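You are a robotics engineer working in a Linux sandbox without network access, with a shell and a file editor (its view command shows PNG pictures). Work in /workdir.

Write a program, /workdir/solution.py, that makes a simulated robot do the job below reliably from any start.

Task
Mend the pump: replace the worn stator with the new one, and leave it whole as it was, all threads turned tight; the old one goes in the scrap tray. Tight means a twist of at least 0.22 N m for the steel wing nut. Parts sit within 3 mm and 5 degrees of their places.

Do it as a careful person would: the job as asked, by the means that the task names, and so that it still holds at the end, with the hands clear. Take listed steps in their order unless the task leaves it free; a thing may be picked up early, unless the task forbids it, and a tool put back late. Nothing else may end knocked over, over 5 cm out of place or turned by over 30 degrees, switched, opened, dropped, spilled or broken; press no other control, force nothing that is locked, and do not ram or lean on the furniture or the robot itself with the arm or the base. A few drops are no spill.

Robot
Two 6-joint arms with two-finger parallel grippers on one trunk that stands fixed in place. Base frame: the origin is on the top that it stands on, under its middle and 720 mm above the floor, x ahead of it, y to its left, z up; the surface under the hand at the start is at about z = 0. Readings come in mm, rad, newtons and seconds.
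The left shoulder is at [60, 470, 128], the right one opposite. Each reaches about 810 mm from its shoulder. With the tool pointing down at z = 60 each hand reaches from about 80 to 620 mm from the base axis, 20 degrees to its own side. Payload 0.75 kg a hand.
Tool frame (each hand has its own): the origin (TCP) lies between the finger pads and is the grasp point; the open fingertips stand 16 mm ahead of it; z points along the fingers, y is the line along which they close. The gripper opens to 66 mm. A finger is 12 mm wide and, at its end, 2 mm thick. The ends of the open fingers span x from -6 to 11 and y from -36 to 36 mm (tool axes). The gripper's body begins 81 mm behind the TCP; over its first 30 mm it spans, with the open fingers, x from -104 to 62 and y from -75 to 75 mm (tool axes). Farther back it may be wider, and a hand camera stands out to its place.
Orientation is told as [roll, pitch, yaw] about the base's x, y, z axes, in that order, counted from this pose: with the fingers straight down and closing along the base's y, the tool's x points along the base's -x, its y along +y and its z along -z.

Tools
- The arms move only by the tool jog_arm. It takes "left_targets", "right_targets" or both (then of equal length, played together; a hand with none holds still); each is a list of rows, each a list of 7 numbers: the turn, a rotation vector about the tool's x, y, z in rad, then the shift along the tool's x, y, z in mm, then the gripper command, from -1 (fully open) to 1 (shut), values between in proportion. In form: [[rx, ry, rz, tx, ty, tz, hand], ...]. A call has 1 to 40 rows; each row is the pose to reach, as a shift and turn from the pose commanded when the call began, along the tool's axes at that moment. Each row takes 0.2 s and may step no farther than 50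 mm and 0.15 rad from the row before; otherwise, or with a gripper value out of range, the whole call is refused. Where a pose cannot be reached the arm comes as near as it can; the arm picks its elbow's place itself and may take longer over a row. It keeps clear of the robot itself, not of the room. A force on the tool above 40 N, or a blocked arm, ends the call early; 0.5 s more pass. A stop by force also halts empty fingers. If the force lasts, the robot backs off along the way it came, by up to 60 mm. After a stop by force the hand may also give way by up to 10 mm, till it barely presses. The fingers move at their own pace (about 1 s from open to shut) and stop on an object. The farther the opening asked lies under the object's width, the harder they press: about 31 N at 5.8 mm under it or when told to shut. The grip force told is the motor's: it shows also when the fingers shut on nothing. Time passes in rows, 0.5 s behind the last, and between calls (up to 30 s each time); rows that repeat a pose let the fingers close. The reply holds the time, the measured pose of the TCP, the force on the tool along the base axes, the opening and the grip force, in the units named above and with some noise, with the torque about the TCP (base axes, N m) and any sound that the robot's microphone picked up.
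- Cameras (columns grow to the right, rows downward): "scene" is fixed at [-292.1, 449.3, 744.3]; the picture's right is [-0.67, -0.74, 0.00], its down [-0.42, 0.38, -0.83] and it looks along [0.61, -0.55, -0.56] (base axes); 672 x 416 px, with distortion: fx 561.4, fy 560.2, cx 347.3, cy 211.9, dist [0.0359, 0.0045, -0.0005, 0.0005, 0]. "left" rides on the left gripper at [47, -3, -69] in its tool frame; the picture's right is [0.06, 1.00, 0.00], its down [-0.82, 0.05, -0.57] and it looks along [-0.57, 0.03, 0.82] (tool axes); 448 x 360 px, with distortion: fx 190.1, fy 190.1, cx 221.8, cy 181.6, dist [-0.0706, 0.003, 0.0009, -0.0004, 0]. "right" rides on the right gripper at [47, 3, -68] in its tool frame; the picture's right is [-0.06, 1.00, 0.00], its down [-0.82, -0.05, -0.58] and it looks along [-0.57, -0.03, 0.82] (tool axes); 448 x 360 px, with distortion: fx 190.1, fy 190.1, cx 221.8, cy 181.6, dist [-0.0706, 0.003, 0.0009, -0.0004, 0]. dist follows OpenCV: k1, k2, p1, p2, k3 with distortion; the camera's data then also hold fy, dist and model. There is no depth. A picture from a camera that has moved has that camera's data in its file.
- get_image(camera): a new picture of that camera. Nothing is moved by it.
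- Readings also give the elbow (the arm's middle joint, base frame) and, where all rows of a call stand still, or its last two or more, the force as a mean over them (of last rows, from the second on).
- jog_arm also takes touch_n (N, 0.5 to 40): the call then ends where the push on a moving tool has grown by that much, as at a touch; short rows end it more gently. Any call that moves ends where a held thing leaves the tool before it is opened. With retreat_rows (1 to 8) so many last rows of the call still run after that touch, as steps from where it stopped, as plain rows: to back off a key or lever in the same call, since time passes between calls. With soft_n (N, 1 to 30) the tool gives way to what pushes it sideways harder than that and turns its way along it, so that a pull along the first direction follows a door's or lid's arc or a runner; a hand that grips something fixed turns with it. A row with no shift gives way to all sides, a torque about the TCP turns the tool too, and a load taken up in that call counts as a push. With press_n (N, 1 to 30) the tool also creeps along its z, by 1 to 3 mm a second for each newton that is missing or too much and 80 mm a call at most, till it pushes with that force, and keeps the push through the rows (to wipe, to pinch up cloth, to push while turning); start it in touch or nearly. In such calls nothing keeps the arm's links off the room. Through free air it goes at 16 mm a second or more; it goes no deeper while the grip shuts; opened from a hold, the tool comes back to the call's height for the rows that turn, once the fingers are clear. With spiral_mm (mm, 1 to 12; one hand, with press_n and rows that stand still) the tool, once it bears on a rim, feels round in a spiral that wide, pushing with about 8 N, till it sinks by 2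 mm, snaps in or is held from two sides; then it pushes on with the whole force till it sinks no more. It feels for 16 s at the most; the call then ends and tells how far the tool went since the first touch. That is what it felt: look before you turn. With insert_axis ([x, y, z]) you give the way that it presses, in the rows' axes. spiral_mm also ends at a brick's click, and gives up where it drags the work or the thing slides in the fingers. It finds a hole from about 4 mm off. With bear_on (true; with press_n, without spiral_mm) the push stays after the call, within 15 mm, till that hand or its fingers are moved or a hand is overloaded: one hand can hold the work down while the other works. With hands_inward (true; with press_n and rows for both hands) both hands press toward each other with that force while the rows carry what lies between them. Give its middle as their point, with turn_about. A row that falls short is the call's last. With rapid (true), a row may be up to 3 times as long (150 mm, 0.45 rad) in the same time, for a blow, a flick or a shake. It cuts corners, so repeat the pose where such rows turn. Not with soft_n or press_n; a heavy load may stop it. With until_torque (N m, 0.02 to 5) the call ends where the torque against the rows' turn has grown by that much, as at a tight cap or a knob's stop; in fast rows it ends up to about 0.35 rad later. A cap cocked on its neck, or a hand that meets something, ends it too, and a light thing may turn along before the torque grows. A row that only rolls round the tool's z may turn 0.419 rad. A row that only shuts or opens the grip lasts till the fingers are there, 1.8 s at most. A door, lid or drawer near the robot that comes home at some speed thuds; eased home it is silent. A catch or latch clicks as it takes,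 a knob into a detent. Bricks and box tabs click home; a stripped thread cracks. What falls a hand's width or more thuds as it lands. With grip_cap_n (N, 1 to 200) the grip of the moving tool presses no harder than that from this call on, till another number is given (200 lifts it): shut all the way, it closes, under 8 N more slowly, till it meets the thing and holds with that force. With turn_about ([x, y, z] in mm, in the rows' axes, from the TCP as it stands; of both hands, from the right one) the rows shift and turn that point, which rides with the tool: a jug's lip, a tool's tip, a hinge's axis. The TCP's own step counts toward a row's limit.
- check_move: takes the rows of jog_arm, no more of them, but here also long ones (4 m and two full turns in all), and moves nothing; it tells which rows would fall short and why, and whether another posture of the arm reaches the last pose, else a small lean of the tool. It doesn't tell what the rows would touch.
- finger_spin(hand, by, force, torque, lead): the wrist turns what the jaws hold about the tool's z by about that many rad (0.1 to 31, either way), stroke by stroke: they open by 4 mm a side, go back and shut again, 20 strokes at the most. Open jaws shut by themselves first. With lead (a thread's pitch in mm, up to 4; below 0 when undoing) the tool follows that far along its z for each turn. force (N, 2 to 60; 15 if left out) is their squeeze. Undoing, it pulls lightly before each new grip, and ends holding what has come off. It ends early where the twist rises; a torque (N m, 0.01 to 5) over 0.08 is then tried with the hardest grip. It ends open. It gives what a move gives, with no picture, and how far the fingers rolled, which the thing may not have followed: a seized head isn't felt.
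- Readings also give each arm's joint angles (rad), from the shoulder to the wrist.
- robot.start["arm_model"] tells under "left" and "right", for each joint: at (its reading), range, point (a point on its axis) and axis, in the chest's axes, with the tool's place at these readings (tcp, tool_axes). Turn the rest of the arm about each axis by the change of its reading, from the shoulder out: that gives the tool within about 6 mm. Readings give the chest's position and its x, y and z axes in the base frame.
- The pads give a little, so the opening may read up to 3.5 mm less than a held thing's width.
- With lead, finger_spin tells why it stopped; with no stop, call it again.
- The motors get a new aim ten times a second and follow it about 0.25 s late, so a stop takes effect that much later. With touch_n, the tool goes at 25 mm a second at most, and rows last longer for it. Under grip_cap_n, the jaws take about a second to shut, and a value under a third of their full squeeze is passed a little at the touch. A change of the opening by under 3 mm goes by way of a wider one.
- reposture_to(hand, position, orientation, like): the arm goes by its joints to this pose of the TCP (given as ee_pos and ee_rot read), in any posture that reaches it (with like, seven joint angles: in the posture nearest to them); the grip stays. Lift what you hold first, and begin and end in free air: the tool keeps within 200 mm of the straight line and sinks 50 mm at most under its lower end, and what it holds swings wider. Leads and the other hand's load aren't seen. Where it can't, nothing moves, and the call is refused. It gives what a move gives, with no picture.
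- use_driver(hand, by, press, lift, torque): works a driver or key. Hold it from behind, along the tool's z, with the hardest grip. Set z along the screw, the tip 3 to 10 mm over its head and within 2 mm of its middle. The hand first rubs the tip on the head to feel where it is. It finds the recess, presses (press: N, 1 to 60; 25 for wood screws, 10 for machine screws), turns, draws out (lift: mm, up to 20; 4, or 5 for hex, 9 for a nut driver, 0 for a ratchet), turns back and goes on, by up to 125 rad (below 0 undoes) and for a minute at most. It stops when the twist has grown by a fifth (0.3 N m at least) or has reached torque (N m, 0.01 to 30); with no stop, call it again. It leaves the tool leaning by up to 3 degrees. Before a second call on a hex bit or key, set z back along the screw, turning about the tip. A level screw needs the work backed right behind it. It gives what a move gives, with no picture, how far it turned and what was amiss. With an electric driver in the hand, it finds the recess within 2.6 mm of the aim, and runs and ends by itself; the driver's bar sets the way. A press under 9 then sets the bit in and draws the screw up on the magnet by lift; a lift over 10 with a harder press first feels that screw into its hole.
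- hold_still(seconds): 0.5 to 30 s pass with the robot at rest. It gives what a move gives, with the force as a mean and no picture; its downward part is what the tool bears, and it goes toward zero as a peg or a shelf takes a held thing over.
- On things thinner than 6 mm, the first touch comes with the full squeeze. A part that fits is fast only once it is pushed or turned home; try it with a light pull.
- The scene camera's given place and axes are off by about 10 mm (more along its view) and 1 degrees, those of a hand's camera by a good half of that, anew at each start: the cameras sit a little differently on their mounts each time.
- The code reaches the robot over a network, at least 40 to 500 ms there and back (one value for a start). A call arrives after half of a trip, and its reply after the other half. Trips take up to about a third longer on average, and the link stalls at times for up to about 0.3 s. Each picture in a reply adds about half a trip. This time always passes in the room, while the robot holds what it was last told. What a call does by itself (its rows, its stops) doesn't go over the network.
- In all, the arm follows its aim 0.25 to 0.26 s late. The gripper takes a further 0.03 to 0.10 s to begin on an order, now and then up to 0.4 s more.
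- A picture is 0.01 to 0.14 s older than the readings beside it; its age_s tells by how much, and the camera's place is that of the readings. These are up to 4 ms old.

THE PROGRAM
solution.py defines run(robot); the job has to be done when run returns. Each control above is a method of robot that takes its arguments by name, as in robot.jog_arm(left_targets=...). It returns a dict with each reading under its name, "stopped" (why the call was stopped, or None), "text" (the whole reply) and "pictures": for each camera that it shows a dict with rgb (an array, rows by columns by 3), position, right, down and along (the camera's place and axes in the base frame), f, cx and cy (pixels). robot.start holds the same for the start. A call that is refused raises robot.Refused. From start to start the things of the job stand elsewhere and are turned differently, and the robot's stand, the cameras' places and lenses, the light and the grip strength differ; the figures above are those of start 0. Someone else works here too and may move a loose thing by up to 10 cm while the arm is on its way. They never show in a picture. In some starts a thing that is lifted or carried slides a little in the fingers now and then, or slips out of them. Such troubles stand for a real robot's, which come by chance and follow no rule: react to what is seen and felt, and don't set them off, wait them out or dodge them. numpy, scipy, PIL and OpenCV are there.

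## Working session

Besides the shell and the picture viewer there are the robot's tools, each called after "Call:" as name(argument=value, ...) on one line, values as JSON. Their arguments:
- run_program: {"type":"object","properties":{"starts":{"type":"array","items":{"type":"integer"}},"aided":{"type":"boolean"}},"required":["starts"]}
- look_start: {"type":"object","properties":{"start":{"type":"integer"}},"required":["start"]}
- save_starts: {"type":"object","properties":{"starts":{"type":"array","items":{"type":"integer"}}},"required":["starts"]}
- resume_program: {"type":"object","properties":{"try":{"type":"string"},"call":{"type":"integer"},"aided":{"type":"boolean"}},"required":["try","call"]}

Start 0 reads:
time_s: 0.0
left_ee_pos: [271.3, 102.5, 327.3]
left_ee_rot: [0.017, 0.009, -0.005]
left_contact_force: [-0.4, 0.0, 0.2]
left_wrist_torque: [0.0, 0.0, -0.02]
left_opening: 65.8
left_grip_force: 0.1
left_joint angles: [1.049, 0.363, 0.0, 0.723, 0.0, 2.077, 1.044]
left_elbow: [139.6, 330.7, 385.2]
right_ee_pos: [251.8, -142.1, 350.1]
right_ee_rot: [-0.018, 0.012, 0.005]
right_contact_force: [0.6, 0.1, -0.5]
right_wrist_torque: [0.02, 0.03, 0.02]
right_opening: 66.3
right_grip_force: 0.1
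right_joint angles: [1.04, 0.202, 0.0, 0.885, 0.002, 2.075, 1.035]
right_elbow: [122.0, -369.2, 409.9]
chest position: [0.1, 0.1, 128.0]
chest axes: [[1.0, -0.0004, 0.0], [0.0004, 1.0, 0.0], [0.0, 0.0, 1.0]]
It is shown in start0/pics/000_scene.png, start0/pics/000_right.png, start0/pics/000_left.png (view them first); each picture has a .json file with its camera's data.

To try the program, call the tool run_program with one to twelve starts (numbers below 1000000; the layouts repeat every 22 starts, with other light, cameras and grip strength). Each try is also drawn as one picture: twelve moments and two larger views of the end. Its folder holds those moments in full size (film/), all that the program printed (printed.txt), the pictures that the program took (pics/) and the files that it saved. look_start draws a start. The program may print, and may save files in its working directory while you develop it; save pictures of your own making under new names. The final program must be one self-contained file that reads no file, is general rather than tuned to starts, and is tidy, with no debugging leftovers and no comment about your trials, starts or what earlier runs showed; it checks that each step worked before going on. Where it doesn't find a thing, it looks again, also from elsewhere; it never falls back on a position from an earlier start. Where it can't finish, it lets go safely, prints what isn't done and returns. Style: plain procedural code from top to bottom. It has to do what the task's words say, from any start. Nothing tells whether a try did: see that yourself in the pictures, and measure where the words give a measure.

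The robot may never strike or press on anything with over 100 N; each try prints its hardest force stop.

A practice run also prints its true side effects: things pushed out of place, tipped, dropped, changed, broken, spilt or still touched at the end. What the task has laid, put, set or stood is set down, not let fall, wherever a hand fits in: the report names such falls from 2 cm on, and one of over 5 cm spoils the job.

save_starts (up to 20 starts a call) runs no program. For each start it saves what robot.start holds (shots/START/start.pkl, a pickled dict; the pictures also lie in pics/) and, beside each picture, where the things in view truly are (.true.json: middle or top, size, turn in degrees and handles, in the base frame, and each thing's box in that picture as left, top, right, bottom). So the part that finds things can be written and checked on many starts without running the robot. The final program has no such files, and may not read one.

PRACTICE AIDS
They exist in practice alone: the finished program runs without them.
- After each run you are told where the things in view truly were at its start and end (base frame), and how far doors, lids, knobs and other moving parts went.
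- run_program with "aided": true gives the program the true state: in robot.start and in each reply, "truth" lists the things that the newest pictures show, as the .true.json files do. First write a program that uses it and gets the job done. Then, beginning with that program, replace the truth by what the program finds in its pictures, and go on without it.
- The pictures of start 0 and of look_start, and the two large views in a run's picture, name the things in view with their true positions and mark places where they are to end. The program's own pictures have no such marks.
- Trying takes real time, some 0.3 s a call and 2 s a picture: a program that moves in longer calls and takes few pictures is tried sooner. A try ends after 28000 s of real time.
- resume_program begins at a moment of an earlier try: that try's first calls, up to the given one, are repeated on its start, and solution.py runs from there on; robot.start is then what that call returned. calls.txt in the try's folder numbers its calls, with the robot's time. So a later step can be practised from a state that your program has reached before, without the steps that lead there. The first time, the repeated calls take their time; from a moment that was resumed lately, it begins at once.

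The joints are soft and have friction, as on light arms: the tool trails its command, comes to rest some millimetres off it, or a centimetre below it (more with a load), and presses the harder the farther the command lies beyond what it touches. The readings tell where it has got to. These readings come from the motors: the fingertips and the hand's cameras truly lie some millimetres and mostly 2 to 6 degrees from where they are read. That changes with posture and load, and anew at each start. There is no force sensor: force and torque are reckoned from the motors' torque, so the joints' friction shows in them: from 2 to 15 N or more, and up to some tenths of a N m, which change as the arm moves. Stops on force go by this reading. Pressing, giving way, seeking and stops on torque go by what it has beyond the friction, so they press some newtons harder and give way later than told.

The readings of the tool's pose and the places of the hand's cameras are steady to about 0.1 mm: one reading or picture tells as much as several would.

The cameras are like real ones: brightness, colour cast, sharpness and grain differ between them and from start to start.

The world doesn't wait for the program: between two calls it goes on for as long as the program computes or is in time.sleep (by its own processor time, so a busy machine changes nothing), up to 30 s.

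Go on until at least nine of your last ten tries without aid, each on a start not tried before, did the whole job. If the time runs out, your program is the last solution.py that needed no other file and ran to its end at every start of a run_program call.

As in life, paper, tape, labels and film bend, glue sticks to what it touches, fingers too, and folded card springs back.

```bash
cd /workdir; ls -laR . | head -50; cat start0/pics/*.json; nproc; free -g; python3 -c "import cv2, scipy, numpy; print(cv2.__version__, scipy.__version__, numpy.__version__)"; pip list 2>/dev/null
```

```text
.:
total 16
drwxr-xr-x  4 agent agent 4096 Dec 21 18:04 .
drwxr-xr-x 22 root  root  4096 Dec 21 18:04 ..
drwxr-xr-x  2 agent agent 4096 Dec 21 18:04 pics
drwxr-xr-x  3 agent agent 4096 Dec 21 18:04 start0

./pics:
total 8
drwxr-xr-x 2 agent agent 4096 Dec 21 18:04 .
drwxr-xr-x 4 agent agent 4096 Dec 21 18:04 ..

./start0:
total 12
drwxr-xr-x 3 agent agent 4096 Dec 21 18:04 .
drwxr-xr-x 4 agent agent 4096 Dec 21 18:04 ..
drwxr-xr-x 2 agent agent 4096 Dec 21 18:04 pics

./start0/pics:
total 796
drwxr-xr-x 2 agent agent   4096 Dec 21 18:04 .
drwxr-xr-x 3 agent agent   4096 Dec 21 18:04 ..
-rw-r--r-- 1 agent agent    272 Jan  1  1970 000_left.json
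-rw-r--r-- 1 agent agent 212895 Jan  1  1970 000_left.png
-rw-r--r-- 1 agent agent    273 Jan  1  1970 000_right.json
-rw-r--r-- 1 agent agent 214584 Jan  1  1970 000_right.png
-rw-r--r-- 1 agent agent    275 Jan  1  1970 000_scene.json
-rw-r--r-- 1 agent agent 363609 Jan  1  1970 000_scene.png
{"position": [224.3, 99.2, 395.1], "right": [-0.0538, 0.9983, 0.0184], "down": [0.8213, 0.0338, 0.5694], "along": [0.5678, 0.0458, -0.8218], "f": 190.1, "cx": 221.8, "cy": 181.6, "fy": 190.1, "dist": [-0.0706, 0.003, 0.0009, -0.0004, 0], "model": "radial", "age_s": 0.138}{"position": [205.4, -139.5, 418.6], "right": [0.055, 0.9984, -0.0168], "down": [0.8226, -0.0358, 0.5675], "along": [0.566, -0.045, -0.8232], "f": 190.1, "cx": 221.8, "cy": 181.6, "fy": 190.1, "dist": [-0.0706, 0.003, 0.0009, -0.0004, 0], "model": "radial", "age_s": 0.113}{"position": [-292.1, 449.3, 744.3], "right": [-0.6673, -0.7448, 0.0], "down": [-0.4204, 0.3766, -0.8255], "along": [0.6148, -0.5509, -0.5644], "f": 561.4, "cx": 347.3, "cy": 211.9, "fy": 560.2, "dist": [0.0359, 0.0045, -0.0005, 0.0005, 0], "model": "radial", "age_s": 0.108}2
               total        used        free      shared  buff/cache   available
Mem:               3           0           3           0           0           3
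Swap:              0           0           0
4.12.0 1.16.1 2.3.5
```

View /workdir/start0/pics/000_scene.png

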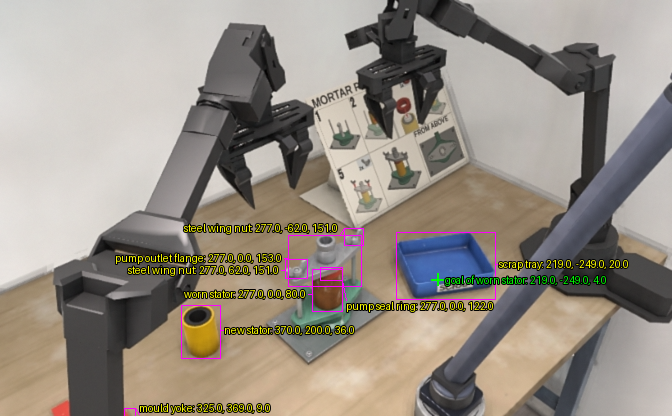

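View /workdir/start0/pics/000_right.png

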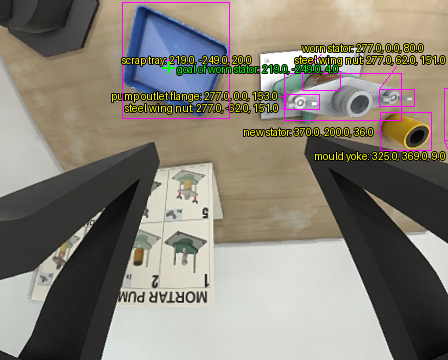

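View /workdir/start0/pics/000_left.png

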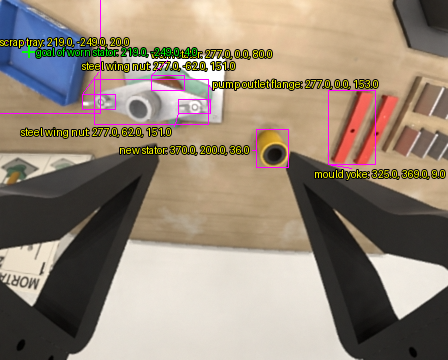

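Call:
save_starts(starts=[0,1,2,3,4,5,6,7,8,9,10,11,12,13,14,15,16,17,18,19])

```text
shots/0: start.pkl, pics/000_scene.true.json, pics/000_right.true.json, pics/000_left.true.json
shots/1: start.pkl, pics/000_scene.true.json, pics/000_right.true.json, pics/000_left.true.json
shots/2: start.pkl, pics/000_scene.true.json, pics/000_right.true.json, pics/000_left.true.json
shots/3: start.pkl, pics/000_scene.true.json, pics/000_right.true.json, pics/000_left.true.json
shots/4: start.pkl, pics/000_scene.true.json, pics/000_right.true.json, pics/000_left.true.json
shots/5: start.pkl, pics/000_scene.true.json, pics/000_right.true.json, pics/000_left.true.json
shots/6: start.pkl, pics/000_scene.true.json, pics/000_right.true.json, pics/000_left.true.json
shots/7: start.pkl, pics/000_scene.true.json, pics/000_right.true.json, pics/000_left.true.json
shots/8: start.pkl, pics/000_scene.true.json, pics/000_right.true.json, pics/000_left.true.json
shots/9: start.pkl, pics/000_scene.true.json, pics/000_right.true.json, pics/000_left.true.json
shots/10: start.pkl, pics/000_scene.true.json, pics/000_right.true.json, pics/000_left.true.json
shots/11: start.pkl, pics/000_scene.true.json, pics/000_right.true.json, pics/000_left.true.json
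shots/12: start.pkl, pics/000_scene.true.json, pics/000_right.true.json, pics/000_left.true.json
shots/13: start.pkl, pics/000_scene.true.json, pics/000_right.true.json, pics/000_left.true.json
shots/14: start.pkl, pics/000_scene.true.json, pics/000_right.true.json, pics/000_left.true.json
shots/15: start.pkl, pics/000_scene.true.json, pics/000_right.true.json, pics/000_left.true.json
shots/16: start.pkl, pics/000_scene.true.json, pics/000_right.true.json, pics/000_left.true.json
shots/17: start.pkl, pics/000_scene.true.json, pics/000_right.true.json, pics/000_left.true.json
shots/18: start.pkl, pics/000_scene.true.json, pics/000_right.true.json, pics/000_left.true.json
shots/19: start.pkl, pics/000_scene.true.json, pics/000_right.true.json, pics/000_left.true.json
```

Call:
save_starts(starts=[20,21,22,23,24,25])

```text
shots/20: start.pkl, pics/000_scene.true.json, pics/000_right.true.json, pics/000_left.true.json
shots/21: start.pkl, pics/000_scene.true.json, pics/000_right.true.json, pics/000_left.true.json
shots/22: start.pkl, pics/000_scene.true.json, pics/000_right.true.json, pics/000_left.true.json
shots/23: start.pkl, pics/000_scene.true.json, pics/000_right.true.json, pics/000_left.true.json
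shots/24: start.pkl, pics/000_scene.true.json, pics/000_right.true.json, pics/000_left.true.json
shots/25: start.pkl, pics/000_scene.true.json, pics/000_right.true.json, pics/000_left.true.json
```

```bash
cd /workdir; ls shots/0 shots/0/pics; cat shots/0/pics/000_scene.true.json; echo; python3 -c "
import pickle
s=pickle.load(open('shots/0/start.pkl','rb'))
for k,v in s.items():
    if k=='pictures':
        for c,p in v.items(): print(c,{a:(b.shape if a=='rgb' else b) for a,b in p.items()})
    else: print(k,repr(v))
"
```

```text
shots/0:
pics
start.pkl

shots/0/pics:
000_left.json
000_left.png
000_left.true.json
000_right.json
000_right.png
000_right.true.json
000_scene.json
000_scene.png
000_scene.true.json
{"time_s": 0.0, "things": [{"name": "new stator", "centre": [370.0, 200.0, 36.0], "size": [52.0, 52.0, 72.0], "yaw": -101.0, "tilt": 0, "foot_top_z": [0.0, 72.0], "box": [181, 305, 220, 358]}, {"name": "pump seal ring", "centre": [277.0, 0.0, 122.0], "size": [52.0, 52.0, 12.0], "yaw": -90.0, "tilt": 0, "foot_top_z": [116.0, 128.0], "box": [320, 267, 342, 280]}, {"name": "pump outlet flange", "centre": [277.0, 0.0, 153.0], "size": [151.0, 52.0, 51.0], "yaw": -90.0, "tilt": 0, "foot_top_z": [128.0, 179.0], "box": [288, 235, 361, 286]}, {"name": "steel wing nut", "centre": [277.0, 62.0, 151.0], "size": [40.0, 16.0, 23.0], "yaw": -90.0, "tilt": 0, "foot_top_z": [140.0, 163.0], "box": [285, 259, 307, 278]}, {"name": "steel wing nut", "centre": [277.0, -62.0, 151.0], "size": [40.0, 16.0, 23.0], "yaw": -90.0, "tilt": 0, "foot_top_z": [140.0, 163.0], "box": [344, 228, 363, 245]}, {"name": "worn stator", "centre": [277.0, 0.0, 80.0], "size": [52.0, 52.0, 72.0], "yaw": -90.0, "tilt": 0, "foot_top_z": [44.0, 116.0], "box": [312, 269, 342, 311]}, {"name": "scrap tray", "top":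 [219.0, -249.0, 4.0], "size": [150.0, 120.0], "yaw": -120.0}, {"name": "scrap tray", "centre": [219.0, -249.0, 20.0], "size": [160.0, 130.0, 40.0], "yaw": -120.0, "tilt": 0, "foot_top_z": [0.0, 40.0], "box": [396, 232, 495, 299]}, {"name": "mould yoke", "centre": [325.0, 369.0, 9.0], "size": [24.0, 152.0, 18.0], "yaw": -90.0, "tilt": 0, "foot_top_z": [0.0, 18.0], "box": [124, 408, 135, 426]}]}
stopped None
text 'time_s: 0.0\nleft_ee_pos: [271.3, 102.5, 327.3]\nleft_ee_rot: [0.017, 0.009, -0.005]\nleft_contact_force: [-0.4, 0.0, 0.2]\nleft_wrist_torque: [0.0, 0.0, -0.02]\nleft_opening: 65.8\nleft_grip_force: 0.1\nleft_joint angles: [1.049, 0.363, 0.0, 0.723, 0.0, 2.077, 1.044]\nleft_elbow: [139.6, 330.7, 385.2]\nright_ee_pos: [251.8, -142.1, 350.1]\nright_ee_rot: [-0.018, 0.012, 0.005]\nright_contact_force: [0.6, 0.1, -0.5]\nright_wrist_torque: [0.02, 0.03, 0.02]\nright_opening: 66.3\nright_grip_force: 0.1\nright_joint angles: [1.04, 0.202, 0.0, 0.885, 0.002, 2.075, 1.035]\nright_elbow: [122.0, -369.2, 409.9]\nchest position: [0.1, 0.1, 128.0]\nchest axes: [[1.0, -0.0004, 0.0], [0.0004, 1.0, 0.0], [0.0, 0.0, 1.0]]'
time_s 0.0
left_ee_pos [271.3, 102.5, 327.3]
left_ee_rot [0.017, 0.009, -0.005]
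left_contact_force [-0.4, 0.0, 0.2]
left_wrist_torque [0.0, 0.0, -0.02]
left_opening 65.8
left_grip_force 0.1
left_joint angles [1.049, 0.363, 0.0, 0.723, 0.0, 2.077, 1.044]
left_elbow [139.6, 330.7, 385.2]
right_ee_pos [251.8, -142.1, 350.1]
right_ee_rot [-0.018, 0.012, 0.005]
right_contact_force [0.6, 0.1, -0.5]
right_wrist_torque [0.02, 0.03, 0.02]
right_opening 66.3
right_grip_force 0.1
right_joint angles [1.04, 0.202, 0.0, 0.885, 0.002, 2.075, 1.035]
right_elbow [122.0, -369.2, 409.9]
chest position [0.1, 0.1, 128.0]
chest axes [[1.0, -0.0004, 0.0], [0.0004, 1.0, 0.0], [0.0, 0.0, 1.0]]
scene {'position': array([-292.1,  449.3,  744.3]), 'right': array([-0.6673, -0.7448,  0.    ]), 'down': array([-0.4204,  0.3766, -0.8255]), 'along': array([ 0.6148, -0.5509, -0.5644]), 'f': 561.4, 'cx': 347.3, 'cy': 211.9, 'fy': 560.2, 'dist': array([ 0.0359,  0.0045, -0.0005,  0.0005,  0.    ]), 'model': 'radial', 'age_s': 0.108, 'rgb': (416, 672, 3)}
right {'position': array([ 205.4, -139.5,  418.6]), 'right': array([ 0.055 ,  0.9984, -0.0168]), 'down': array([ 0.8226, -0.0358,  0.5675]), 'along': array([ 0.566 , -0.045 , -0.8232]), 'f': 190.1, 'cx': 221.8, 'cy': 181.6, 'fy': 190.1, 'dist': array([-0.0706,  0.003 ,  0.0009, -0.0004,  0.    ]), 'model': 'radial', 'age_s': 0.113, 'rgb': (360, 448, 3)}
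left {'position': array([224.3,  99.2, 395.1]), 'right': array([-0.0538,  0.9983,  0.0184]), 'down': array([0.8213, 0.0338, 0.5694]), 'along': array([ 0.5678,  0.0458, -0.8218]), 'f': 190.1, 'cx': 221.8, 'cy': 181.6, 'fy': 190.1, 'dist': array([-0.0706,  0.003 ,  0.0009, -0.0004,  0.    ]), 'model': 'radial', 'age_s': 0.138, 'rgb': (360, 448, 3)}
arm_model {'left': {'at': [1.04912, 0.36373, 0.0, 0.72204, 0.0, 2.07642, 1.04353], 'range': [[-3.05433, 3.05433], [-1.81514, 1.22173], [0.0, 0.0], [0.03491, 3.10669], [-3.05433, 3.05433], [-1.8326, 2.19911], [-3.05433, 3.05433]], 'point': [[60.0, 470.0, -48.0], [60.0, 470.0, 0.0], [60.0, 470.0, 0.0], [140.9, 329.2, 259.2], [229.1, 175.9, 352.5], [273.2, 99.2, 399.1], [272.1, 101.0, 294.4]], 'axis': [[0.0, 0.0, -1.0], [0.867, 0.4984, 0.0], [0.0, 0.0, 0.0], [0.867, 0.4984, 0.0], [-0.4409, 0.7669, -0.4664], [0.867, 0.4984, -0.0001], [0.0102, -0.0176, 0.9998]], 'slides': [False, False, False, False, False, False, False], 'tcp': [271.2, 102.7, 199.4], 'tool_axes': [[-0.9999, 0.0047, 0.0095], [0.0049, 0.9998, 0.0176], [-0.0094, 0.0176, -0.9998]]}, 'right': {'at': [1.04057, 0.20193, 0.0, 0.88453, 0.00244, 2.07589, 1.03481], 'range': [[-3.05433, 3.05433], [-1.81514, 1.22173], [0.0, 0.0], [0.03491, 3.10669], [-3.05433, 3.05433], [-1.8326, 2.19911], [-3.05433, 3.05433]], 'point': [[60.0, -470.0, -48.0], [60.0, -470.0, 0.0], [60.0, -470.0, 0.0], [119.9, -367.7, 282.0], [209.5, -215.0, 375.1], [254.2, -138.7, 421.6], [252.9, -140.5, 316.9]], 'axis': [[0.0, 0.0, 1.0], [-0.8627, 0.5057, 0.0], [0.0, 0.0, 0.0], [-0.8627, 0.5057, 0.0], [0.4476, 0.7636, 0.4655], [-0.8633, 0.5047, 0.0022], [-0.0124, -0.017, -0.9998]], 'slides': [False, False, False, False, False, False, False], 'tcp': [251.8, -142.1, 221.9], 'tool_axes': [[-0.9999, -0.0061, 0.0118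], [-0.0063, 0.9998, -0.0169], [-0.0117, -0.017, -0.9998]]}}
```

```bash
cd /workdir; python3 -c "
import json
for i in range(26):
    d={}
    for c in ['scene','left','right']:
        t=json.load(open(f'shots/{i}/pics/000_{c}.true.json'))
        t = t if isinstance(t,list) else t.get('things',t)
        print(i,c,len(t)) if 0 else None
    print(i, json.dumps(json.load(open(f'shots/{i}/pics/000_scene.true.json')))[:0])
" | head -3
python3 -c "
import cv2,numpy as np
ims=[cv2.imread(f'shots/{i}/pics/000_scene.png') for i in range(24)]
for k in range(4):
    a=ims[k*6:k*6+6]
    cv2.imwrite(f'/tmp/m{k}.png',np.vstack([np.hstack(a[0:2]),np.hstack(a[2:4]),np.hstack(a[4:6])]))
"
```

```text
0 
1 
2 
```

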